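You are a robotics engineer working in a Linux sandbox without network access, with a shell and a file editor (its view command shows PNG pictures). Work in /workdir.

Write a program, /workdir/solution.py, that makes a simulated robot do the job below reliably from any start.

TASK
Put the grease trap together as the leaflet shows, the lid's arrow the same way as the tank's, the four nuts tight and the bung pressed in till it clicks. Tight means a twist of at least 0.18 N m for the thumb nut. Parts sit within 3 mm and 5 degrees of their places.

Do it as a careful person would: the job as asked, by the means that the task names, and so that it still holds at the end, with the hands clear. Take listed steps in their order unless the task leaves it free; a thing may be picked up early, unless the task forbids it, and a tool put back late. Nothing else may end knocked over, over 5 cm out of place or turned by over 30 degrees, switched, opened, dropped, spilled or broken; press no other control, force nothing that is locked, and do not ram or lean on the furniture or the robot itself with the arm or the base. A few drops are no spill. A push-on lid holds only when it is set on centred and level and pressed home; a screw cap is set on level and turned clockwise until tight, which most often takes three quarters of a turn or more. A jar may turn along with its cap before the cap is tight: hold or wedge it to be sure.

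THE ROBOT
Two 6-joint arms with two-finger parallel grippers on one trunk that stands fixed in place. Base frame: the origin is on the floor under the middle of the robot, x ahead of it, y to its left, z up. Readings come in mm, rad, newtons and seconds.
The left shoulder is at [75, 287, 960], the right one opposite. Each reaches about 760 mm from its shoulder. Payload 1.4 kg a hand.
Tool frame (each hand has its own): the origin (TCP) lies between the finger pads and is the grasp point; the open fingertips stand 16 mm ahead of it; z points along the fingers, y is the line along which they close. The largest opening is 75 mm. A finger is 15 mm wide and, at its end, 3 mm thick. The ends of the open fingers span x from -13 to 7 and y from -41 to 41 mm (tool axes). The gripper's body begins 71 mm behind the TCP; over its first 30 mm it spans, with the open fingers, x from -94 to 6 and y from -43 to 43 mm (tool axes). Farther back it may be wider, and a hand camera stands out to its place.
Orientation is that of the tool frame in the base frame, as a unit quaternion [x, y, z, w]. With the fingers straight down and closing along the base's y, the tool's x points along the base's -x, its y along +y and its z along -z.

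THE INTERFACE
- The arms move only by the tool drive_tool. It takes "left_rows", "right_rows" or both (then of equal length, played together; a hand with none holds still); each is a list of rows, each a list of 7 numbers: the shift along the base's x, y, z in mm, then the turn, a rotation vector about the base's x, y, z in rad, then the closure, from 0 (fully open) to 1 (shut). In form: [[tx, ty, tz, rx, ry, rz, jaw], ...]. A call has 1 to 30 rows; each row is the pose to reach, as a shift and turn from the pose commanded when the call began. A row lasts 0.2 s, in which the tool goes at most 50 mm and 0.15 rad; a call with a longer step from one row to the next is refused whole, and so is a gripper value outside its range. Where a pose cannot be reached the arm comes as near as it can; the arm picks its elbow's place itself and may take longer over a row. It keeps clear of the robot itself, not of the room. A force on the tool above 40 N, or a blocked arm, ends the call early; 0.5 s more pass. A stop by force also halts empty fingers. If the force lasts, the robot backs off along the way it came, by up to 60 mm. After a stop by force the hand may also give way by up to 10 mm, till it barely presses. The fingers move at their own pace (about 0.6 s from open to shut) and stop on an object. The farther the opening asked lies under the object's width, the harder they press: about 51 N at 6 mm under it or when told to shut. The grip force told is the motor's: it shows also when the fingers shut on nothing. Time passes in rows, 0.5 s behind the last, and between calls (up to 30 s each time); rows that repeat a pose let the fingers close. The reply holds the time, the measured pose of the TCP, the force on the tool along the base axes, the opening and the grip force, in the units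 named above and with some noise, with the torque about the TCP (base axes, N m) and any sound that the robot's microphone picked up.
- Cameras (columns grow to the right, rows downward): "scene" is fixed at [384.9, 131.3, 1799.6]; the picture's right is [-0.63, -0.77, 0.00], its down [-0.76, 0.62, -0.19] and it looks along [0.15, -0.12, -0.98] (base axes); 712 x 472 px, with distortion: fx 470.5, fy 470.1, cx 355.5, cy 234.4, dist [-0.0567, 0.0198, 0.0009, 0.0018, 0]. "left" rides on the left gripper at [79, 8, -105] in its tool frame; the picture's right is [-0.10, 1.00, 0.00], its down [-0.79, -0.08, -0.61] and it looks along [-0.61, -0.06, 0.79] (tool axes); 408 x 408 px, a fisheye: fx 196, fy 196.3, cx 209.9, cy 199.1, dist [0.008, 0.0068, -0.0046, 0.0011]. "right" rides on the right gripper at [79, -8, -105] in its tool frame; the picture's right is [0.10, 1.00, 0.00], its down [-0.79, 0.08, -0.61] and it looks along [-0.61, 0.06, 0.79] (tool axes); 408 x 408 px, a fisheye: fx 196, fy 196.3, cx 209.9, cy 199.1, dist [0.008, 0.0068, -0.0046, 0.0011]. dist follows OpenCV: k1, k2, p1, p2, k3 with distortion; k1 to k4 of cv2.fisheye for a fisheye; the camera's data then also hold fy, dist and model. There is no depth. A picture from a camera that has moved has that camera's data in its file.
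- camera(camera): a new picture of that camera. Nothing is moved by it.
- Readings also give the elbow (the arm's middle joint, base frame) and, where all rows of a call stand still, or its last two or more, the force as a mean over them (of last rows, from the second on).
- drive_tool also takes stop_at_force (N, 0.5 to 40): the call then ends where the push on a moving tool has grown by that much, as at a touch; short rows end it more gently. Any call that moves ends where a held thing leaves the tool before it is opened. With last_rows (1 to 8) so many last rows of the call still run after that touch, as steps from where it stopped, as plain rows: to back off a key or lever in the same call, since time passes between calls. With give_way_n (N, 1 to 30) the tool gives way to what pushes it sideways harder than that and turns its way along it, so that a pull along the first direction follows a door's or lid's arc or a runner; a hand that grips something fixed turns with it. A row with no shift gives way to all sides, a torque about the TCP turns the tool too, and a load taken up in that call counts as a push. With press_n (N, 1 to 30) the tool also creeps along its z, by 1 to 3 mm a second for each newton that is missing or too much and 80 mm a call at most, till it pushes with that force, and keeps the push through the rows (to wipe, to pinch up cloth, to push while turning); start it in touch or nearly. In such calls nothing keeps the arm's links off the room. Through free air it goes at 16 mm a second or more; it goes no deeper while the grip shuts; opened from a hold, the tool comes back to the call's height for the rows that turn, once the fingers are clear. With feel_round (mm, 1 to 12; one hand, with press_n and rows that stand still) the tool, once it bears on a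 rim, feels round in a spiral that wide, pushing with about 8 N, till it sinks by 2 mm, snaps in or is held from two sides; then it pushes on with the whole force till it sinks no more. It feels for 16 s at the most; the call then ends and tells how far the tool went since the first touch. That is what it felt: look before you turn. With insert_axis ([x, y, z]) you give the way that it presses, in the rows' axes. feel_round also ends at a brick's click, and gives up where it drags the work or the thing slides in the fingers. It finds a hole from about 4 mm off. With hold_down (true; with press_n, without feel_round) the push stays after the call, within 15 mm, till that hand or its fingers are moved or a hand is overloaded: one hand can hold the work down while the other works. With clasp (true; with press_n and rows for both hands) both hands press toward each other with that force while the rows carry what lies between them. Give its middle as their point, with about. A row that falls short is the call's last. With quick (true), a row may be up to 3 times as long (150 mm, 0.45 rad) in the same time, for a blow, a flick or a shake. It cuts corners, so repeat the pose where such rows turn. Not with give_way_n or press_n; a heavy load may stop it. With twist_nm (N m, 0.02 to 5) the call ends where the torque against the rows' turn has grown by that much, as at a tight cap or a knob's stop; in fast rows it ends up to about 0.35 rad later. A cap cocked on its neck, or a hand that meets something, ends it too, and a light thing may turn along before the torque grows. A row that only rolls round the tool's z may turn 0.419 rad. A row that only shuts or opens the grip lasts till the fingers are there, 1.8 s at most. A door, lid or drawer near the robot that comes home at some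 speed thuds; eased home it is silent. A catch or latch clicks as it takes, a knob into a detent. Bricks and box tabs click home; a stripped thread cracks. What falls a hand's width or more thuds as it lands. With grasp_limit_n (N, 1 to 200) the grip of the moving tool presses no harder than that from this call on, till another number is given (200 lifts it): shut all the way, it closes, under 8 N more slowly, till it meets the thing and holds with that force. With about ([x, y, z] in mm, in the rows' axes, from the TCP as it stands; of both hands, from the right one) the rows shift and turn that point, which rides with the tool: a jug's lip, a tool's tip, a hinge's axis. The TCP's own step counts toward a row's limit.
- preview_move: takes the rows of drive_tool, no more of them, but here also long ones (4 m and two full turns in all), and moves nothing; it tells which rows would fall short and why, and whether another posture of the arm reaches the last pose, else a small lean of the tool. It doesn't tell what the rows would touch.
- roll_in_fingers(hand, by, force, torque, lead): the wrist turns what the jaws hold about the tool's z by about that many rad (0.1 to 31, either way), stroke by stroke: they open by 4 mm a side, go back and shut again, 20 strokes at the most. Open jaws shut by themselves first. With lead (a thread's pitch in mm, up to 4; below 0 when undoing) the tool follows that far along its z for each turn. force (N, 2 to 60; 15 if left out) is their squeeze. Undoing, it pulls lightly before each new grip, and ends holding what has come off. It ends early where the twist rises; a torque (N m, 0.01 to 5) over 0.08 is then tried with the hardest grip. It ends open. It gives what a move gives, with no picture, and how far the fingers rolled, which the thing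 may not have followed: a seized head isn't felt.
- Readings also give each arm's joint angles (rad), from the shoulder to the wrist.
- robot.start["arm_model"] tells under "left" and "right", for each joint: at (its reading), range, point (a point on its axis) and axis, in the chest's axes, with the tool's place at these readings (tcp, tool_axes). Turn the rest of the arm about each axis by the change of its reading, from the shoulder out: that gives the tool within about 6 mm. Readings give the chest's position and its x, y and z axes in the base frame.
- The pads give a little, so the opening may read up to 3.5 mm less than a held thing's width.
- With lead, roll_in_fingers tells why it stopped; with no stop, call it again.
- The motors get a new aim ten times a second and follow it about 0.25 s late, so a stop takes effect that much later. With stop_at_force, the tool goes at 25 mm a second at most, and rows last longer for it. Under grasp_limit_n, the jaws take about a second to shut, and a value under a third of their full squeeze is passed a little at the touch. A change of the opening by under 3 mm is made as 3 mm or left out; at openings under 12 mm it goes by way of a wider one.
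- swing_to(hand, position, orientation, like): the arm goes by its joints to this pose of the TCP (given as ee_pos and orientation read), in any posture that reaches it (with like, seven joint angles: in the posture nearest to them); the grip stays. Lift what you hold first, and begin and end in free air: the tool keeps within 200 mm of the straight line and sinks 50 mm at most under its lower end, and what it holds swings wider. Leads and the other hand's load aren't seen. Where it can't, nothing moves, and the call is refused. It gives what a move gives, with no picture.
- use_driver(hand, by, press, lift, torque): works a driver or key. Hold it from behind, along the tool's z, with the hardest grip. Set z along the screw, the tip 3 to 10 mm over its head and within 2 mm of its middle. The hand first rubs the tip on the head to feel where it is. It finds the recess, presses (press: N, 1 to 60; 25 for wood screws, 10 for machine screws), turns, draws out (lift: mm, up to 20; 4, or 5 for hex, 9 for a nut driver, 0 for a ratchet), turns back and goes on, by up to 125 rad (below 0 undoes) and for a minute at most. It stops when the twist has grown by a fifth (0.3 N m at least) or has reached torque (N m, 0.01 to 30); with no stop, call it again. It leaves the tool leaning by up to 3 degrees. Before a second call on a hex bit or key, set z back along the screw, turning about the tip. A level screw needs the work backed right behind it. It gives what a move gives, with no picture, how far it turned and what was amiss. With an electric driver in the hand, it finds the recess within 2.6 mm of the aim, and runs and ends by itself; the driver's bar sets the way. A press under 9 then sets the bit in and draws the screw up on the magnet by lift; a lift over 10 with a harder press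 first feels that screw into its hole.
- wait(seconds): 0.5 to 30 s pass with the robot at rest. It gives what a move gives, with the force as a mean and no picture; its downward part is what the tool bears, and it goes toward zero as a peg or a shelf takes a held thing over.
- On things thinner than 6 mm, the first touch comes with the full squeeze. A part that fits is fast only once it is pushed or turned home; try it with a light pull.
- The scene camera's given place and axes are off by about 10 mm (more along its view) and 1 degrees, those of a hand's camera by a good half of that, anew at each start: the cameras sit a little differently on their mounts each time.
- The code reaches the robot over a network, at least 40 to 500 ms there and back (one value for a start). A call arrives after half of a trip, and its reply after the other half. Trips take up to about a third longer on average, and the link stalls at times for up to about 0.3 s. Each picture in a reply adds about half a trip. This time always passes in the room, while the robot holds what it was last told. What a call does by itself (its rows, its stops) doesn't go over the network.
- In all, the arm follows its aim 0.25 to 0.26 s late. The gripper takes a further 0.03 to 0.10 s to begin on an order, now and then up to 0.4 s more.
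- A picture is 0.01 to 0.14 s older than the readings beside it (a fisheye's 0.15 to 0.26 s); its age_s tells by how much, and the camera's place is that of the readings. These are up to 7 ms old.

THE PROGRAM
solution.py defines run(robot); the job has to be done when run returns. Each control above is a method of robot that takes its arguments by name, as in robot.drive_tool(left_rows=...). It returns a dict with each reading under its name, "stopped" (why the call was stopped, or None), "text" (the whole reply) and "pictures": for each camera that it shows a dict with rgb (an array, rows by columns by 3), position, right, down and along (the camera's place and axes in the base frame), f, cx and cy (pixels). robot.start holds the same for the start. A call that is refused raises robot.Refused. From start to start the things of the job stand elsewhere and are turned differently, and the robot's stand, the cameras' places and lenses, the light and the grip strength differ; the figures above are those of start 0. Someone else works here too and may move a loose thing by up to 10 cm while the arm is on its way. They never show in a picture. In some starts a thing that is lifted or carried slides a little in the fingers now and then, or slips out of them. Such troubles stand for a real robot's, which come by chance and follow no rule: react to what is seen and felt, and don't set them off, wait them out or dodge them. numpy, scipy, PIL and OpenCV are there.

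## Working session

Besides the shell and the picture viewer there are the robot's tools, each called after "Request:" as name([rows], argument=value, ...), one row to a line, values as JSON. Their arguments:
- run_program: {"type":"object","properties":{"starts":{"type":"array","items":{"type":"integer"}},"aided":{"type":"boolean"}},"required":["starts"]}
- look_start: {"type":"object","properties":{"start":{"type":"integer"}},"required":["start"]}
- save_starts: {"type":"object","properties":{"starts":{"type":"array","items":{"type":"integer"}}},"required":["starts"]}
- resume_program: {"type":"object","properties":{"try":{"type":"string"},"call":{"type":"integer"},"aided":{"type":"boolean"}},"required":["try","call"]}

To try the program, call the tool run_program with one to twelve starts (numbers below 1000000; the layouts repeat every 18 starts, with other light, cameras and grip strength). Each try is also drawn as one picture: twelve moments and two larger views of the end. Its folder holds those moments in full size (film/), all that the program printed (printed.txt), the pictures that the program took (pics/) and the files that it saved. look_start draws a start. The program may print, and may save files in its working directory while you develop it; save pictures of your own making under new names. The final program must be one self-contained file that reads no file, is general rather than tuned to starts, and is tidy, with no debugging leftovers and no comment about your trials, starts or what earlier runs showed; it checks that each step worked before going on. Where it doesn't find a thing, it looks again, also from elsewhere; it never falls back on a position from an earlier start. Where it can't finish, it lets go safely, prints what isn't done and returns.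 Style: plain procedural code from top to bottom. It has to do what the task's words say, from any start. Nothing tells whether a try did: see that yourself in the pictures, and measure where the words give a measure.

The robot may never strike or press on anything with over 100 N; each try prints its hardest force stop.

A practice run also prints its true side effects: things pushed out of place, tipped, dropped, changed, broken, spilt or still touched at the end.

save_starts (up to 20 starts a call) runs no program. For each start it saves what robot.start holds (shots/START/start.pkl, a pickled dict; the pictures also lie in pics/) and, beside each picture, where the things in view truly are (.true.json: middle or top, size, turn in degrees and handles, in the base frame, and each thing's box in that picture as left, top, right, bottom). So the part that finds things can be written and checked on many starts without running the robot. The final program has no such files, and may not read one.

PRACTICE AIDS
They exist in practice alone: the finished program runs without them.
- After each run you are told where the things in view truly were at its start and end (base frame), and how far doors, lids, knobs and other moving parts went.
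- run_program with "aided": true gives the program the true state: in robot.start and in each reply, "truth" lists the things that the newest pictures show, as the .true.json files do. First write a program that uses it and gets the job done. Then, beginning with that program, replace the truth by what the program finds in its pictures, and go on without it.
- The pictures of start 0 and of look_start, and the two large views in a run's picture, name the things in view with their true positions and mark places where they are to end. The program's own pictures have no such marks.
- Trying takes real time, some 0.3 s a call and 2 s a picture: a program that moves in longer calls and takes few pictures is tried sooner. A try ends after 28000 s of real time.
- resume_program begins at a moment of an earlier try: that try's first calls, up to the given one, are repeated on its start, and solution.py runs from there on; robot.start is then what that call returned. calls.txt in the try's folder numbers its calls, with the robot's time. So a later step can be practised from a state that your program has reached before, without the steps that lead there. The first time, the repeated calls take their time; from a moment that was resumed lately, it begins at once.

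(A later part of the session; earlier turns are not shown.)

```bash
cd /workdir; cat src/i_steps.py
```

```text
# ---------------------------------------------------------------- bringing the far studs within reach

def turn_left_to(axes):
    """The angle by which the tank has yet to turn to have the given axes."""
    return turn_vector(axes @ where("tank")[:3, :3].T)[2]


def swing_tank(k, turn):
    """Pinches near stud k and slides that end of the tank round the other end, by an angle."""
    point, pivot = np.array([*STUDS[k], STUD_TOP - 4.5]), np.array([-.65 * STUDS[k][0], 0, 0])
    end = where("tank") @ pose(pivot, rot_z(turn)) @ pose(-pivot)
    way = np.sign(turn) * unit(np.cross(UP, point - 2 * pivot))
    options = []
    for hand in HANDS:
        bearing = heading(point - apply(inverse(where("tank")), shoulder(hand)))
        for tilt in range(15, 41, 5):
            grip = pose((*STUDS[k], 0)) @ grip_above(STUD_TOP - 9.5, tilt * DEG, bearing)
            options.append((min(ease(hand, M @ grip, 30, {}, 30) for M in (where("tank"), end)) - .1 * tilt, hand, grip))
    _, hand, grip = max(options, key=lambda option: option[0])
    close_in(hand, "tank", grip, 30, 22)
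    set_jaws(hand, 0, HARDEST)
    log("stud", *rd(hand))  #dev
    if not 2 < S.opening[hand] < 9:
        raise Trouble("the stud is not in the fingers")
    grip, force = inverse(where("tank")) @ where(hand), 6.5
    for _ in range(30):
        if np.sign(turn) * turn_left_to(end[:3, :3]) < 1.6 * DEG or force > 17 or S.opening[hand] < 2:
            break
        at, push = apply(where("tank"), point), where("tank")[:3, :3] @ way
        tool, before = pose(8 * push) @ where("tank") @ grip, apply(where(hand), PAD)
        drive(hand, pressing(hand, [tool] * 2, [force * push] * 2, [at] * 2))
        shift, arm = (apply(where(hand), PAD) - before) * (1, 1, 0), np.cross(UP, at - where("tank")[:3, 3])
        slide = np.linalg.solve(np.eye(3) + np.outer(arm, arm) / 100 ** 2, shift)
        guess = on_ground(where("tank")[:3, 3] + slide, heading(where("tank")[:3, 0]) + arm @ slide / 100 ** 2)
        spread = 1 + .3 * np.linalg.norm(shift)
        put("tank", "board", guess, (spread, spread, .5, .005, .005, spread / 120))
        look(hand, "tank", *{"lid"} & {*riders("tank")}, "board")
        moved = (apply(where("tank"), point) - at) @ push
        force += 1.2 if moved < 2.5 else -1 if moved > 12 else 0
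        log("drag", force, shift, moved, turn_left_to(end[:3, :3]) / DEG, *rel("tank", "board"), [truth_of("tank")[k] for k in ("centre", "yaw", "tilt")], *rd(hand))  #dev
    loosen("tank", (1, 1, 0, 0, 0, .5 * DEG))
    let_go(hand, 30, 30)
    watch(hand, "board")


def draw_near(k):
    """If no hand can work at far stud k, draws that end of the tank toward the robot."""
    for _ in range(3):
        stud = apply(where("tank"), (*STUDS[k], 0))
        far = min(np.linalg.norm((stud - apply(base_error(hand, S.x), shoulder(hand)))[:2]) for hand in HANDS)
        log("far", k, float(far))  #dev
        if far < 606:
            return
        S.first_axes.setdefault(k, where("tank")[:3, :3])
        swing_tank(3 - k, -np.sign(STUDS[k][0]) * ((far - 585) / 230 + DEG))
    raise Trouble("a far stud stays out of reach")


def push_back(k):
    """Slides the end of the tank that was drawn near back to where it stood."""
    for _ in range(3):
        turn = turn_left_to(S.first_axes[k]) if k in S.first_axes else 0
        if abs(turn) < 7 * DEG:
            return
        swing_tank(3 - k, turn)
    raise Trouble("the tank does not slide back")


# ---------------------------------------------------------------- the steps of the leaflet

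def fit_plate(name):
    """Sets the plate's near corner into its slot, then the far one, and slides it down, rocking it if it jams."""
    def corner_at(y, z, slant):
        return pose((SLOT_X[name], y, z), rot_x(slant * DEG)) @ pose((0, 60.8, 0))

    goal = GOAL[name]
    styles = [(grip_at((0, y, PLATE_HEIGHT[name] - depth), tilt * DEG, 90 * DEG), .05 * tilt - .15 * y - .4 * depth)
              for tilt in range(16, 77, 4) for y in (0, -15, -30, -42, -50) for depth in (15, 21)]
    hand = take(name, styles, goal, 105)
    carry(hand, name, corner_at(-55, FLANGE_TOP + 28, 8))
    line_up(hand, name, corner_at(-55, FLANGE_TOP + 6, 8), .8, .012)
    guide(hand, name, [corner_at(-55, RIB_TOP, 8)], 4)
    jiggle(hand, name, corner_at(-55, RIB_TOP - 1, 8), (0, -60, 0), 2, 2, rows=14)
    guide(hand, name, [corner_at(-58, RIB_TOP - 6, 8), corner_at(-65, RIB_TOP - 6, 7), corner_at(-65, RIB_TOP - 8, 3.5)], 4)
    jiggle(hand, name, corner_at(-64, RIB_TOP - 8, 3), (0, 60, 0), 1.5, 2, rows=14)
    guide(hand, name, [corner_at(-63, RIB_TOP - 12, 0), corner_at(-61, RIB_TOP - 25, 0)], 4)
    watch(hand, load=False)
    corners = apply(inverse(where("tank") @ goal) @ where(name), [(0, -60, 0), (0, 60, 0)])
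    log("in slot", corners.ravel(), *rd(hand))  #dev
    if abs(corners[:, 0]).max() > 3.3 or corners[:, 2].max() > 80:
        raise Trouble(f"the {name} does not enter its slot")
    short = stop_short(name, tool_for(name, goal), obstacles(name))
    for force in (0, 2, 3, 4, 5):
        middle, drop = where(name) @ pose((0, 0, 25)), short - off(name, goal)[1]
        rocks = force * DEG * np.sin(np.arange(1, 17 if force else 9) * np.pi / 4)
        poses = [raised(middle @ pose(R=rot_x(rock)) @ inverse(middle) @ where(hand), drop * min(k / 8, 1))
                 for k, rock in enumerate(rocks, 1)]
        drive(hand, pressing(hand, poses, [-force * UP] * len(poses), [middle[:3, 3]] * len(poses)))
        watch(hand, load=False)
        log("down", short, force, np.array(off(name, goal)), *rd(hand))  #dev
        if off(name, goal)[1] < short + 5:
            break
    else:
        raise Trouble(f"the {name} does not slide down its slot")
    leave_thing(hand, name)
    check_inside(hand, name, goal, (.5, .7, 2 + short / 3, .5 * DEG, .5 * DEG, .4 * DEG))


def leave_strainer(hand, name, level):
    """Lowers the strainer as far as the hand can go, centres it in its chamber and lets it slide to the floor."""
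    short, middle = max(stop_short(name, tool_for(name, GOAL[name]), obstacles(name)), 4), (0, 0, 30)
    guide(hand, name, [raised(GOAL[name], short)], 8)
    for _ in range(5):
        watch(hand, load=False)
        if off(name, GOAL[name])[1] > short + 14:
            raise Trouble("the strainer does not go down into the tank")
        aim = tool_for(name, raised(GOAL[name], short))
        if miss(hand, aim, apply(local_pose(name), middle))[0] < level:
            break
        settle(hand, aim, .7 * level, 2, .012, apply(local_pose(name), middle), 2)
    log(short, *rd(hand))  #dev
    leave_thing(hand, name)


def fit_strainer(name):
    """Takes the strainer by its rim and lowers it into the inlet's chamber."""
    goal = GOAL[name]
    hand = take(name, [(grip_at((0, 0, 81), tilt * DEG), .05 * tilt) for tilt in range(0, 56, 5)], goal, 105)
    carry(hand, name, raised(goal, 122))
    line_up(hand, name, raised(goal, 104), 1, .015)
    guide(hand, name, [raised(goal, 55)], 8)
    watch(hand)
    if off(name, goal)[1] > 69:
        raise Trouble("the strainer does not go into the tank")
    leave_strainer(hand, name, 1.5)
    check_inside(hand, name, goal, (2, 2, 1.5, .5 * DEG, .5 * DEG, 1 * DEG), level=8)


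def centre_strainer(name):
    """Unless the strainer has landed right in the middle of its chamber, sets it there by its handle."""
    if S.setbacks == 0 and off(name, GOAL[name])[0] < 1:
        return
    S.jaws[name] = JAWS_ON_HANDLE
    styles = [(grip_at((0, 0, 83), tilt * DEG, 90 * DEG), .05 * tilt) for tilt in range(0, 56, 5)]
    hand = take(name, styles, GOAL[name], 30)
    if off(name, GOAL[name])[0] > 10:
        carry(hand, name, raised(GOAL[name], 122))
    leave_strainer(hand, name, .9)
    check_inside(hand, name, GOAL[name], (1, 1, 1.5, .5 * DEG, .5 * DEG, 1 * DEG), level=2.2)


def fit_pipe(name):
    """Lowers the pipe into the outlet's chamber and works it onto the spigot."""
    goal = GOAL[name]
    styles = [(grip_at((0, 0, z), tilt * DEG), .05 * tilt + .4 * (z - 60)) for tilt in range(0, 56, 5) for z in (60, 66, 72)]
    hand = take(name, styles, goal, 105)
    carry(hand, name, raised(goal, 120))
    watch(hand)
    guide(hand, name, [raised(goal, 105), raised(goal, 45)], 8)
    line_up(hand, name, raised(goal, 26), .5, .02, load=False)
    guide(hand, name, [raised(goal, 12)], 4)
    for k in range(5):
        watch(hand, load=False)
        if off(name, goal)[1] < 16.5:
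            break
        jiggle(hand, name, raised(goal, 16), (0, 0, 0), 2, 1.5 + .6 * k, rows=20)
    else:
        raise Trouble("the pipe does not go onto its spigot")
    guide(hand, name, [raised(goal, -3)], 4)
    drive(hand, pressing(hand, [tool_for(name, goal)] * 2, [-4 * UP] * 2, [where(name)[:3, 3]] * 2))
    watch(hand, load=False)
    leave_thing(hand, name)
    check_seat(hand, name, goal, level=5)


def stud_depths():
    """How far each stud has entered the lid."""
    return STUD_TOP - apply(inverse(where("tank")) @ where("lid"), np.c_[STUDS, np.zeros(4)])[:, 2]


def thread_lid(hand):
    """Works the slanted lid onto one stud, then onto its neighbour, then onto the other two."""
    def slanted(spot, pitch, roll):
        return pose(np.add(spot, STUD_TOP * UP), rot_y(pitch * DEG) @ rot_x(roll * DEG)) @ pose(np.negative(spot))

    stages = [((*STUDS[0], 0), -1.5, -3, 2, 0), ((*STUDS[1], 0), -1.5, -4, 2, .005), ((0, -74, 0), 0, -2.5, 3, .005)]
    place = raised(slanted(*stages[0][:3]), 4)
    move(hand, tool_for("lid", place), 7)
    watch(hand)
    settle(hand, tool_for("lid", place), .8, 2, .012, apply(local_pose("lid"), stages[0][0]))
    failures = [0, 0, 0]
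    while max(failures) < 5:
        depth = stud_depths()
        log("depths", depth, *rel("lid"))  #dev
        if depth.min() > 3.5:
            return
        k = 0 if depth[0] < 3 else 1 if depth[1] < 3 else 2
        spot, pitch, roll, force, turn = stages[k]
        stray = pose(np.r_[RANDOM.normal(0, 1, 2) * min(failures[k], 1), 0])
        jiggle(hand, "lid", stray @ slanted(spot, pitch, roll), spot, force, 2.5 + .4 * failures[k], turn)
        failures[k] += 1
        watch(hand)
    raise Trouble("the lid does not go over the studs")


def fit_lid(name):
    draw_near(0)
    goal = GOAL[name]
    styles = [(grip_at((-.5 * tilt * np.cos(bearing), 0, 16), tilt * DEG, bearing), .15 * tilt)
              for tilt in range(0, 51, 5) for bearing in BOTH_WAYS]
    hand = take(name, styles, goal, 30)
    carry(hand, name, pose((0, -65, STUD_TOP + 16)))
    watch(hand)
    move(hand, leaned_into_reach(hand, tool_for(name, pose((0, 0, STUD_TOP + 14)))), 10)
    thread_lid(hand)
    for _ in range(4):
        jiggle(hand, name, goal, (0, 0, 0), 4, 1, rows=10)
        watch(hand)
        log(stud_depths())  #dev
        if stud_depths().min() > 15.5:
            break
    else:
        raise Trouble("the lid does not come down on the tank")
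    leave_thing(hand, name)
    check_seat(hand, name, goal, level=3, height=3)


def stroke_range(hand, name):
    """The tilt and the first and last bearing of the widest clockwise stroke round a nut on its stud."""
    centre, scene = raised(where(name), -nut_gap(name))[:3, 3], obstacles(name)
    bearings = heading(centre - shoulder(hand)) + np.arange(-70, 71, 5) * DEG
    options = [(-999, 0, 0, 0)]
    for tilt in np.arange(10, 46, 5) * DEG:
        first = None
        for bearing in bearings:
            tool = pose(centre) @ grip_at((0, 0, 11.5), tilt, bearing)
            free = min(reach_margin(hand, tool), reach_margin(hand, raised(tool, 20))) > -2 and hand_room(tool, 40, scene) > 2
            first = None if not free else bearing if first is None else first
            if free:
                options.append((bearing - first - .6 * tilt - 6 * max(tilt - 40 * DEG, 0), tilt, bearing, first))
    _, tilt, first, last = max(options)
    log("stroke", tilt / DEG, (first - bearings[14]) / DEG, (last - bearings[14]) / DEG)  #dev
    if first - last < 20 * DEG:
        raise Trouble(f"the {hand} hand has no room to turn the nut")
    return tilt, first, last


def nut_gap(name):
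    """How high a nut stands above the lid."""
    return local_pose(name)[2, 3] - FLANGE_TOP - LID_THICKNESS


def twist(hand):
    """The clockwise torque (N m) at the pads: the mean of the reading and of what the last two joints' lag tells."""
    tool, points, axes = arm_chain(hand, S.q[hand])
    spoke = apply(tool, PAD) - points[5]
    share = axes[4:] @ spoke / abs(spoke[2])
    by_lag = (share * trailing(hand)[4:] - abs(share) * FRICTION[4:]) @ STIFFNESS[4:]
    return (by_lag + S.reply[hand + "_wrist_torque"][2] - FRICTION[5] * STIFFNESS[5]) / 2


def stroke(start, end, step):
    """The bearings of a stroke's rows, with a gentle start and stop."""
    count = int(abs(end - start) / step) + 1
    return start + (end - start) * np.r_[np.arange(count) + .5, count] / count


def screw_down(hand, name):
    """Runs the nut down with light, quick strokes, then tightens it with firm ones, shorter once it resists."""
    def tool_at(bearing):
        return pose(where(name)[:3, 3]) @ grip_at((0, 0, 11.5), tilt, bearing)

    tilt, first, last = stroke_range(hand, name)
    travel(hand, raised(tool_at(first), 22), 40)
    watch(hand, "lid", name)
    move(hand, tool_at(first), 8)
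    turned, firm, resisted = 0, False, []
    while turned < 12 * 2 * np.pi and len(resisted) < 8:
        loosen(name, (0, 0, .4, 0, 0, 0))
        shown = watch(hand, "lid", name)[name]
        settle(hand, tool_at(first), 2, 2, .04, PAD, 2)
        firm = firm or nut_gap(name) < .4
        end = max(last, first - (30 if resisted else 75 if firm else 180) * DEG)
        poses = [tool_at(bearing) for bearing in stroke(first, end, .1 if firm else .3)]
        commands = pressing(hand, poses, [-2 * UP] * len(poses), [where(name)[:3, 3]] * len(poses))
        drive(hand, [arm_joints(hand, S.aim[hand])[0]] + commands, [1] * (len(poses) + 1),
              quick=True, grasp_limit_n=40 if firm else 10)
        turned, torque = turned + first - end, twist(hand)
        log("turned", turned / 6.283, firm, float(torque), S.reply[hand + "_wrist_torque"][2], float(nut_gap(name)), np.array(miss(hand, tool_at(end))), *rd(hand)[4:])  #dev
        tell(name)  #dev
        if not in_fingers(hand, name):
            if not shown:
                put(name, hand, where(name))
            raise Trouble("the nut is not in the fingers")
        if firm and torque > .15:
            resisted.append(torque)
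        if len(resisted) > 2 and max(resisted) > .22:
            print(f"{name}: tightened with {max(resisted):.2f} N m")
            return let_go(hand, 40, 30)
        firm = firm or torque > .1 and nut_gap(name) < 3.5
        if nut_gap(name) > .5:
            S.base[name] = raised(S.base[name], -THREAD_PITCH * (first - end) / (2 * np.pi))
        poses = [tool_at(bearing) for bearing in stroke(end, first, .33)]
        drive(hand, [wanted_joints(hand, tool_at(end))] + commands_along(hand, poses), [closure(40)] * (len(poses) + 1), quick=True)
    raise Trouble("the nut does not get tight")


def nut_on(k):
    stud = pose((*STUDS[k], 0))
    return next((nut for nut in NUTS if S.parent[nut] == "tank" and off(nut, stud)[0] < 8), None)


def set_nut(k):
    """Takes the handiest free nut and works it onto stud k."""
    stud = pose((*STUDS[k], STUD_TOP))
    styles = [(grip_above(4, tilt * DEG), .1 * tilt + max(tilt - 40, 0)) for tilt in (0, 10, 20, 25, 30, 35, 40, 45)]
    free = [nut for nut in NUTS if S.parent[nut] in HANDS] or sorted({*NUTS} - {*map(nut_on, range(4))})
    name = max(free, key=lambda nut: len(free) == 1 or choose_grip(nut, styles, raised(stud, -7), 25)[0])
    hand = take(name, styles, raised(stud, -7), 25)
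    carry(hand, name, raised(stud, 22))
    line_up(hand, name, raised(stud, 4), .6, .02, "lid")
    for n in range(5):
        jiggle(hand, name, raised(stud, -1), (0, 0, 0), 1.5, 2 + .4 * n, rows=20)
        watch(hand, "lid")
        level, above, _ = off(name, stud)
        log("on stud", float(level), float(above), *rd(hand))  #dev
        if above < -3.5 or level > 5:
            break
    if not -10 < above < -3.5 or level > 3:
        raise Trouble("the nut does not find its stud")
    leave_thing(hand, name, 22)
    check_seat(hand, name, raised(stud, -7), level=4)
    checkpoint("nut placed %d" % k)  #dev


def fit_nut(k):
    if k < 2:
        draw_near(k)
    if not nut_on(k):
        set_nut(k)
    screw_down(S.working, nut_on(k))


def fit_bung(name):
    """Works the bung into its hole and presses harder, step by step, till it snaps in."""
    goal = GOAL[name]
    styles = [(grip_above(12.5, tilt * DEG), .15 * tilt) for tilt in range(0, 41, 5)]
    hand = take(name, styles, goal, 30)
    carry(hand, name, raised(goal, 32))
    line_up(hand, name, raised(goal, 12), .6, .02, "lid")
    for k in range(5):
        jiggle(hand, name, raised(goal, 7), (0, 0, 0), 3.5, 1.5 + .5 * k, rows=20)
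        watch(hand, "lid")
        log("in hole", np.array(off(name, goal)), *rd(hand))  #dev
        if off(name, goal)[1] < 6.3:
            break
    else:
        raise Trouble("the bung does not find its hole")
    for force in range(8, 27, 2):
        drive(hand, pressing(hand, [tool_for(name, goal)] * 2, [-force * UP] * 2, [where(name)[:3, 3]] * 2))
        clicked = bool(S.reply.get("heard"))
        watch(hand, "lid")
        log("press", force, np.array(off(name, goal)), *rd(hand))  #dev
        if clicked or off(name, goal)[2] > 6 * DEG:
            break
    if not clicked and off(name, goal)[1] > 2:
        raise Trouble("the bung does not click in")
    leave_thing(hand, name, 25)
    check_seat(hand, name, goal, level=4)


# ---------------------------------------------------------------- the job

def find_kit(picture):
    """Finds the board; if the arms hide it, they make way and the scene camera looks again."""
    if find_board(picture):
        return
    for hand in HANDS:
        bearing = SIDE[hand] * 1.2
        tool = pose(shoulder(hand) + rot_z(bearing) @ (230, 0, 120), tool_axes(bearing, 0))
        drive(hand, commands_along(hand, line(where(hand), raised(where(hand), 70), 25)))
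        drive(hand, commands_along(hand, arc(hand, where(hand), tool, 25)))
        if find_board(snapshot("scene")):
            return
    raise Trouble("the parts board is not to be seen")


def attempt(what, step, argument):
    """Does a step; after trouble it makes things safe and begins the step again."""
    for setbacks in range(8):
        S.setbacks = setbacks
        try:
            step(argument)
            checkpoint("done " + what)  #dev
            return True
        except Trouble as trouble:
            print(f"{what}: {trouble}")
            log("TROUBLE", what, trouble)  #dev
            checkpoint("trouble " + what)  #dev
        try:
            recover()
        except Trouble as trouble:
            print(f"{what}: {trouble}")
            log("TROUBLE in recover", what, trouble)  #dev
    return False


def finish(hand):
    """Sets down whatever is still held and takes the hand away."""
    if held_by(hand):
        set_back(hand, held_by(hand))
    park(hand)


def run(robot):
    steps = [("finding the kit", find_kit, begin(robot)), ("bringing the tank within reach", draw_near, 0),
             *[(name, fit_plate, name) for name in SLOT_X],
             ("strainer", fit_strainer, "strainer"), ("centring the strainer", centre_strainer, "strainer"),
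             ("pipe", fit_pipe, "pipe"), ("lid", fit_lid, "lid"),
             ("far left nut", fit_nut, 0), ("sliding the tank's left end back", push_back, 0),
             ("far right nut", fit_nut, 1), ("sliding the tank's right end back", push_back, 1),
             ("near right nut", fit_nut, 2), ("near left nut", fit_nut, 3), ("bung", fit_bung, "bung")]
    steps = steps[resumed_at(robot, steps):]  #dev
    while steps and attempt(*steps[0]):
        steps.pop(0)
    if S.working:
        attempt("clearing the hands", finish, S.working)
    print("Not done: " + ", ".join(step[0] for step in steps) if steps else "The grease trap is put together.")
```

```bash
cd /workdir; cat src/h_grip.py
```

```text
# ---------------------------------------------------------------- taking and leaving

ALL_ROUND, BOTH_WAYS = np.arange(0, 360, 15) * DEG, (0, np.pi)
PAD = np.array([2., 0, 10])  # the middle of the pads' ends, in the tool's frame
HARDEST = 200
# For each thing: the opening to take it, the openings that hold it, the opening to leave it, its height above the pads.
JAWS = {"strainer": (72, (48, 60), 63, 26), "pipe": (44, (23, 30), 35, 26), "lid": (34, (12, 18), 34, 30),
        "bung": (36, (13, 19), 30, 25), **{name: (26, (1.2, 4.6), 14, 36) for name in SLOT_X},
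        **{nut: (42, (23.5, 30), 42, 25) for nut in NUTS}}
JAWS_ON_HANDLE = (30, (8, 15), 24, 26)  # the strainer, taken by its handle


def grip_at(point, tilt, bearing=0.):
    """The tool's pose that has the pads' ends at a point, fingers tilted toward the bearing."""
    return pose(point, tool_axes(bearing, tilt)) @ pose(-PAD)


def grip_above(height, tilt, bearing=0.):
    """The grip on an upright round thing that keeps the fingertips just above a height."""
    return grip_at((0, 0, height + 4.8 * np.cos(tilt) + 5.4 * np.sin(tilt)), tilt, bearing)


def backed(tool, height):
    """The tool drawn up and back, in the upright plane between its fingers."""
    ahead = unit(np.cross(tool[:3, 1], UP))
    return pose(height * (UP - ahead * np.clip(ahead @ tool[:3, 2], -.5, .5))) @ tool


def hand_room(tool, opening, scene):
    """How near the hand comes to the things of a scene; the parts that its camera cannot watch need more room."""
    fingers = fingers_at(opening)
    unseen = distance(apply(tool, np.vstack([BODY_POINTS, fingers[fingers[:, 0] < -45]])), scene)
    return min(distance(apply(tool, fingers), scene), unseen - 3, unseen / 2.5)


def ease(hand, tool, opening, scene, rise):
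    """How well the hand gets to a pose from above; negative if it hardly does."""
    reach = min(reach_margin(hand, tool), reach_margin(hand, raised(tool, rise)) + 3)
    if reach < -10:
        return reach - 100
    room = min(hand_room(M, opening, scene) for M in (tool, backed(tool, 15), backed(tool, 36), raised(tool, 30)))
    q = true_joints(hand, tool)[0]
    return (.35 * min(reach, 22) + 3 * min(reach - 6, 0) + 4 * min(room - 4, 0) + .15 * min(room, 20)
            - 2 * abs(q[4] - np.pi / 2) - abs(q[5])
            - 15 * sum(np.linalg.norm(between(tool, M) * (1, 1, 1, 60, 60, 60)) < 14 for M in S.blocked))


def opening_for(name):
    return S.jaws[name][2 if S.parent[name] == "tank" and name != "lid" else 0]


def stop_short(name, tool, scene):
    """How far above its place a thing must be left to slide on, for the hand to keep clear of the tank."""
    heights = range(0, 40, 2) if name in ("strainer", *SLOT_X) else [0]
    return next((h for h in heights if hand_room(raised(tool, h), S.jaws[name][2], scene) > 2), heights[-1])


def leaving_ease(hand, name, tool, scene, rise):
    short = stop_short(name, tool, scene) if reach_margin(hand, tool) > -10 else 0
    return ease(hand, raised(tool, short), S.jaws[name][2], scene, rise - short) - .5 * short


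def stand(name):
    """The pose of a thing if it stood quite upright."""
    return pose(where(name)[:3, 3], rot_z(heading(where(name)[:3, 0])))


def alike_turns(name):
    """The turns about its upright axis after which a thing is as before."""
    return [pose(R=rot_z(turn)) for turn in ((0,) if name == "lid" else ALL_ROUND if name in ROUND else BOTH_WAYS)]


def choose_grip(name, styles, goal, rise):
    """Picks the hand and the style of grip that suit both where the thing is and where it is to go.

    Gives the score, the hand, and the tool's pose on the thing for taking and for leaving.
    A plate may be taken with the little lean that its rack allows."""
    scene, start, end = obstacles(name), stand(name), where("tank") @ goal
    leans = (0, -2.5, 2.5) if name in SLOT_X and S.parent[name] == "board" else (0,)
    options = []
    for hand in HANDS:
        for style, cost in styles:
            grips = [turn @ style for turn in alike_turns(name)]
            leave, k = max((leaving_ease(hand, name, end @ grip, scene, rise), k) for k, grip in enumerate(grips))
            takes = [(pose(R=rot_y(lean * DEG)) @ grip, 1.5 * abs(lean)) for lean in leans for grip in grips]
            options += [(ease(hand, start @ grip, opening_for(name), scene, 20) - extra + leave - cost, hand, grip, grips[k])
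                        for grip, extra in takes]
    plan = max(options, key=lambda option: option[0])
    log("plan", name, float(plan[0]), plan[1], "lean %.1f" % (plan[2][2, 1] / DEG), apply(plan[2], PAD), np.arccos(-plan[3][2, 2]) / DEG, "take reach/room", round(reach_margin(plan[1], start @ plan[2])), round(hand_room(start @ plan[2], opening_for(name), scene), 1), "short", stop_short(name, end @ plan[3], scene), "leave reach/room", [round(reach_margin(plan[1], raised(end @ plan[3], h))) for h in (0, rise)], round(hand_room(end @ plan[3], S.jaws[name][2], scene), 1))  #dev
    return plan


def park(hand):
    bearing = .5 * SIDE[hand]
    travel(hand, pose(shoulder(hand) + rot_z(bearing) @ (250, 0, 60), tool_axes(bearing, 0)))


def use(hand):
    """Takes the other hand out of the way and lets this one get its bearings."""
    other = HANDS[hand == "left"]
    if S.working != hand and (S.working or np.linalg.norm((where(other)[:3, 3] - where("tank")[:3, 3])[:2]) < 520):
        park(other)
    S.working = hand
    if hand not in S.oriented:
        for k, spot in enumerate([(-40 * SIDE[hand], -130, 290), (40, -60, 240)]):
            spot = apply(where("tank"), spot)
            tool = pose(spot, tool_axes(heading(spot - shoulder(hand)) - .5 * k * SIDE[hand], 25 * DEG))
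            travel(hand, leaned_into_reach(hand, tool), FULL_OPENING)
            picture = snapshot(hand)
            see_kit(picture)
            for name in S.parent:
                see(picture, name, least=.62)
            see_fingers(picture)
            find(picture, "tank")
        S.oriented.append(hand)


def in_fingers(hand, name):
    return S.jaw[hand] > .99 and S.jaws[name][1][0] < S.opening[hand] < S.jaws[name][1][1]


def holds_well(hand, name):
    """Whether the carried thing still lies in the fingers so that it can be brought to its place."""
    goal, rise = S.errand
    shift = np.linalg.norm(between(S.grip, inverse(local_pose(name))) * (1, 1, 1, 57, 57, 57))
    planned, now = (leaving_ease(hand, name, tool, obstacles(name), rise)
                    for tool in (where("tank") @ goal @ S.grip, tool_for(name, goal)))
    log("  holds", float(shift), float(planned), float(now))  #dev
    return shift < 4 or shift < 13 and now > planned - 12


def see_load(picture):
    """Checks that the carried thing lies in the fingers as before, and notes it if it has slid or swung."""
    name, before = held_by(picture["camera"]), S.cov.copy()
    still, pads = try_fit(picture, name)[0], inverse(local_pose(name)) @ pose(PAD)
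    lever, shift = np.hypot(*pads[:2, 3]), .7 if name in SLOT_X else 2
    loosen(name, (shift, .1, shift, .1 * DEG, (2.5 + lever / 15) * DEG, .1 * DEG), pads)
    loosen(name, (0, 0, min(7, SHAPES[name]["edges"][:, 2].max() / 5) / (1 + lever / 7), 0, 0, 0))
    slid, seen, H = try_fit(picture, name)
    log("  load", name, *["(%d %.2f %.1f %s)" % (f["count"], f["match"], f["score"], between(seen, f["pose"]) * (1, 1, 1, 57, 57, 57)) for f in (still, slid) if f])  #dev
    gain = slid["score"] - (still["score"] if still else 0) if slid and slid["match"] > .6 else 0
    if gain > 1.5 and np.linalg.norm(between(seen, slid["pose"]) * (1, 1, 1, 60, 60, 60)) > 1.5 + (name in SLOT_X):
        log("  SLID")  #dev
        absorb(picture["camera"], name, slid, seen, H)
        if not holds_well(picture["camera"], name):
            raise Trouble(f"the {name} has shifted in the fingers")
    else:
        S.cov = before


def watch(hand, *names, load=True):
    """Looks at the tank, which a touch may have shifted, at the named things, and at what the hand carries."""
    loosen("tank", (.4, .4, 0, 0, 0, .1 * DEG))
    found = look(hand, "tank", *names)
    name = held_by(hand)
    if name and not in_fingers(hand, name):
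        raise Trouble(f"the {name} has left the fingers")
    if name and load:
        see_load(S.picture)
    tell(name) if name else 0  #dev
    return found


def confirm(hand, name):
    """Makes sure that a thing is where it is thought to be, before the hand closes in on it."""
    for camera in (hand, "scene"):
        picture = snapshot(camera)
        see_kit(picture)
        if name != "tank":
            see(picture, "tank", least=GOOD_MATCH)
        before = where(name)
        if name == "tank" and S.parent["lid"] == "tank" and see(picture, "lid", least=GOOD_MATCH):
            see(picture, "tank")
            return
        found = find(picture, name)
        if found is False:
            seek(hand, name)
            raise Trouble(f"the {name} was not where it was thought to be")
        if np.linalg.norm(between(before, where(name)) * (1, 1, 1, 0, 0, 60 * (name not in ROUND))) > 20:
            raise Trouble(f"the {name} has moved")
        if found:
            return


def close_in(hand, name, grip, opening, hover):
    """Brings the open fingers round a thing, to a tool pose given in its frame."""
    use(hand)
    loosen(name, (1, 1, 0, 0, 2 * DEG * (name in SLOT_X), .5 * DEG))
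    travel(hand, leaned_into_reach(hand, raised(backed(stand(name) @ grip, hover), 30)), opening)
    confirm(hand, name)
    move(hand, backed(stand(name) @ grip, hover), 10)
    confirm(hand, name)
    settle(hand, backed(stand(name) @ grip, hover), 1.5, 4)
    tell(name) if name != "tank" else 0  #dev
    move(hand, stand(name) @ grip, 8)
    get_round(hand, name, grip)


def get_round(hand, name, grip):
    """Corrects by sight the pose of the open fingers round a thing."""
    for _ in range(3):
        look(hand, "board", *sorted({"tank", name}, key=lambda other: other == name))
        log("closing in", between(stand(name) @ grip, where(hand)) * (1, 1, 1, 57, 57, 57), *rd(hand))  #dev
        if (np.array(miss(hand, stand(name) @ grip, PAD)) < (1.2, 1.8, .018)).all():
            break
        settle(hand, stand(name) @ grip, 1, 1.5, .015, PAD)
    log("closed in", between(stand(name) @ grip, where(hand)) * (1, 1, 1, 57, 57, 57))  #dev
    if max(miss(hand, stand(name) @ grip, PAD)) > 6:
        S.blocked.append(stand(name) @ grip)
        raise Trouble(f"the fingers do not get round the {name}")


def lift_out(hand, name):
    """Lifts the thing just gripped straight up, pulling a little harder while it sticks."""
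    start, foot = where(hand), where(name)[2, 3]
    for pull in (0, 1.5, 3, 5):
        poses = line(where(hand), raised(start, 26), 5)
        drive(hand, pressing(hand, poses, [pull * UP] * len(poses), [where(name)[:3, 3]] * len(poses)))
        log("lifted", float(pull), where(name)[2, 3] - foot, between(raised(start, 26), where(hand)) * (1, 1, 1, 57, 57, 57), *rd(hand))  #dev
        if where(name)[2, 3] > foot + 20:
            return True
    return False


def grasp(hand, name, grip, leave):
    """Shuts the fingers on a thing, notes how it lies between them and lifts it a little."""
    lies, support, place = inverse(where(hand)) @ stand(name) @ grip, S.parent[name], where(name)
    set_jaws(hand, 0, HARDEST)
    log("shut", *rd(hand))  #dev
    if not in_fingers(hand, name):
        raise Trouble(f"the {name} is not in the fingers")
    if support == "board":
        S.source[name] = place
    lies = pose(lies[:3, 3] * (1, 0, 1), rot_y(turn_vector(lies[:3, :3])[1]))
    put(name, hand, where(hand) @ lies @ inverse(leave), np.zeros(6))
    loosen(name, (.7, .3, .7, .5 * DEG, .7 * DEG, .5 * DEG), leave @ pose(PAD))
    S.grip = leave
    if not lift_out(hand, name) or not in_fingers(hand, name):
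        put(name, support, place)
        raise Trouble(f"the {name} does not come up")


def grip_anew(hand, name):
    """Stands a plate that has shifted in the fingers on an end of the tank's flange, and grips it afresh."""
    ends = [pose((x, 0, FLANGE_TOP)) for x in (-114, 114)]
    place = max(ends, key=lambda end: reach_margin(hand, where("tank") @ end @ S.grip))
    carry(hand, name, raised(place, 30))
    line_up(hand, name, raised(place, 14), 1.5, .02)
    guide(hand, name, [place])
    poses = line(where(hand), where("tank") @ place @ S.grip, 4)
    drive(hand, pressing(hand, poses, [-3 * UP] * len(poses), [where(name)[:3, 3]] * len(poses)))
    watch(hand, load=False)
    x, y, _ = apply(inverse(where("tank")), apply(where(name), (0, 0, 20)))
    put(name, "tank", where("tank") @ pose((x, y, FLANGE_TOP)), (1, 5, .3, .2 * DEG, 1.5 * DEG, 1 * DEG))
    drive(hand, [wanted_joints(hand, where(hand))] * 4, [1, 1, closure(12), closure(12)])
    tell(name)  #dev
    try:
        get_round(hand, name, S.grip)
    finally:
        grasp(hand, name, S.grip, S.grip)


def set_back(hand, name):
    """Sets the carried thing down where it was first taken from."""
    scene = obstacles(name)
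    places = [inverse(where("tank")) @ S.source[name] @ turn for turn in alike_turns(name)]
    place = max(places, key=lambda place: ease(hand, tool_for(name, place), S.jaws[name][0], scene, 25))
    travel(hand, leaned_into_reach(hand, tool_for(name, raised(place, 28))))
    look(hand, "board", "tank")
    for height in (8, -3):
        move(hand, leaned_into_reach(hand, tool_for(name, raised(place, height))), 5)
    put(name, "board", on_ground(where(name)[:3, 3], heading(where(name)[:3, 0])), (3, 3, .3, .005, .005, .03))
    let_go(hand, S.jaws[name][0], 40)


def take(name, styles, goal, rise):
    """Picks a thing up and tells with which hand.  One that is held already gets a new grip if it needs one."""
    hand, S.errand = S.parent[name], (goal, rise)
    if hand in HANDS:
        if S.setbacks % 3 and holds_well(hand, name):
            return hand
        if name in SLOT_X:
            grip_anew(hand, name)
            return hand
        set_back(hand, name)
    score, hand, grip, leave = choose_grip(name, styles, goal, rise)
    if hand not in S.oriented:
        use(hand)
        score, hand, grip, leave = choose_grip(name, styles, goal, rise)
    if score < -100:
        raise Trouble(f"no hand reaches both the {name} and its place")
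    close_in(hand, name, grip, opening_for(name), S.jaws[name][3])
    checkpoint("round " + name)  #dev
    support = S.parent[name]
    grasp(hand, name, grip, leave)
    if support == "board":
        move(hand, leaned_into_reach(hand, backed(where(hand), 12)), 7)
        look(hand, "board", name)
        see_load(S.picture)
    tell(name)  #dev
    checkpoint("took " + name)  #dev
    return hand


def tool_for(name, place):
    """The tool's pose that has the carried thing at a place in the tank's frame."""
    return where("tank") @ place @ inverse(local_pose(name))


def off(name, place):
    """How far a thing is from a place in the tank's frame: level, in height, and in tilt."""
    gap = between(where("tank") @ place, where(name))
    return np.hypot(gap[0], gap[1]), gap[2], np.hypot(gap[3], gap[4])


def carry(hand, name, place):
    """Carries the thing to a place in the tank's frame and makes sure that the tank is still there."""
    travel(hand, leaned_into_reach(hand, tool_for(name, place)))
    confirm(hand, "tank")


def line_up(hand, name, place, level, angle, *names, load=True):
    """Lowers the carried thing to a place and corrects it by sight."""
    watch(hand, *names, load=load)
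    guide(hand, name, [place], 7)
    for _ in range(4):
        watch(hand, *names, load=load)
        aim, point = tool_for(name, place), local_pose(name)[:3, 3]
        if (np.array(miss(hand, aim, point)) <= (1.2 * level, 3.5, 1.2 * angle)).all():
            break
        settle(hand, aim, level, 3, angle, point)


def guide(hand, name, places, step=5):
    """Leads the carried thing through places in the tank's frame."""
    poses = [where(hand)]
    for place in places:
        poses += line(poses[-1], tool_for(name, place), step)
    drive(hand, commands_along(hand, poses[1:]))


def pressing(hand, poses, forces, spots):
    """Joint commands that follow the poses and push at a spot of each with a force (N)."""
    return [q + arm_jacobian(hand, q, spot)[:3].T @ force / 1000 / STIFFNESS
            for q, force, spot in zip(commands_along(hand, poses), forces, spots)]


def jiggle(hand, name, place, spot, force, size, turn=0., rows=28):
    """Presses a spot of the carried thing down and rubs it to and fro about its place, to find a hole or a slot."""
    tool, at = tool_for(name, place), apply(where("tank") @ place, spot)
    t = np.arange(1, rows + 1)
    fade = np.minimum(1, (rows - t) / 3)
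    angle = heading(where("tank")[:3, 0]) + (RANDOM.uniform(0, 7) + .27 * t) * (name not in SLOT_X)
    shifts = np.c_[np.cos(angle), np.sin(angle), 0 * t] * (size * fade * np.sin(t * np.pi / 4))[:, None]
    poses = [pose(at + shift, rot_z(yaw)) @ pose(-at) @ tool for shift, yaw in zip(shifts, turn * fade * np.sin(.6 * t))]
    ways = unit(np.diff(shifts, axis=0, prepend=0))
    drive(hand, pressing(hand, poses, force * (.3 * ways - UP), at + shifts))


def let_go(hand, opening, rise):
    """Eases off whatever push there is, opens the fingers and draws the hand up."""
    tool = where(hand)
    drive(hand, [wanted_joints(hand, tool)] * 3, [S.jaw[hand], closure(opening), closure(opening)])
    move(hand, leaned_into_reach(hand, raised(tool, rise)), 7)


def leave_thing(hand, name, rise=35):
    """Lets go of the thing in or on the tank."""
    put(name, "tank", where(name), (.8, .8, 1.2, .7 * DEG, .7 * DEG, .7 * DEG))
    let_go(hand, S.jaws[name][2], rise)


def seated(hand, name, goal, level=2.5, height=4.5):
    """Looks whether a thing that was let go sits in its place."""
    found = watch(hand, *(["lid"] if S.parent["lid"] == "tank" and name != "lid" else []), name)[name]
    tell(name)  #dev
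    log("left", found, np.array(off(name, goal)) * (1, 1, 57))  #dev
    return found is not False and (np.array(off(name, goal)) < (level, height, 4 * DEG)).all()


def check_seat(hand, name, goal, **tolerance):
    if not seated(hand, name, goal, **tolerance):
        raise Trouble(f"the {name} does not sit in its place")


def check_inside(hand, name, goal, sigma, **tolerance):
    """Looks into the tank from one side of a thing and, if that leaves doubt, from the other."""
    for shift in (-30, 100):
        put(name, "tank", where("tank") @ goal, sigma)
        spot = apply(where("tank"), (goal[0, 3] + shift * SIDE[hand], -30, 200))
        travel(hand, leaned_into_reach(hand, pose(spot, tool_axes(heading(spot - shoulder(hand)), 20 * DEG))))
        if seated(hand, name, goal, **tolerance):
            return
    raise Trouble(f"the {name} does not sit in its place")


def recover():
    """Brings the working hand into a safe state after a step went wrong."""
    hand = S.working
    name = held_by(hand)
    if name and not in_fingers(hand, name):
        last = where(name)
        put(name, "board", on_ground(last[:3, 3], heading(last[:3, 0])))
        let_go(hand, max(S.jaws[name][2], 20), 50)
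        seek(hand, name)
    elif name:
        move(hand, leaned_into_reach(hand, raised(where(hand), 20)), 7)
    elif hand:
        let_go(hand, S.opening[hand] + 12 * (S.jaw[hand] > .99), 50)
```

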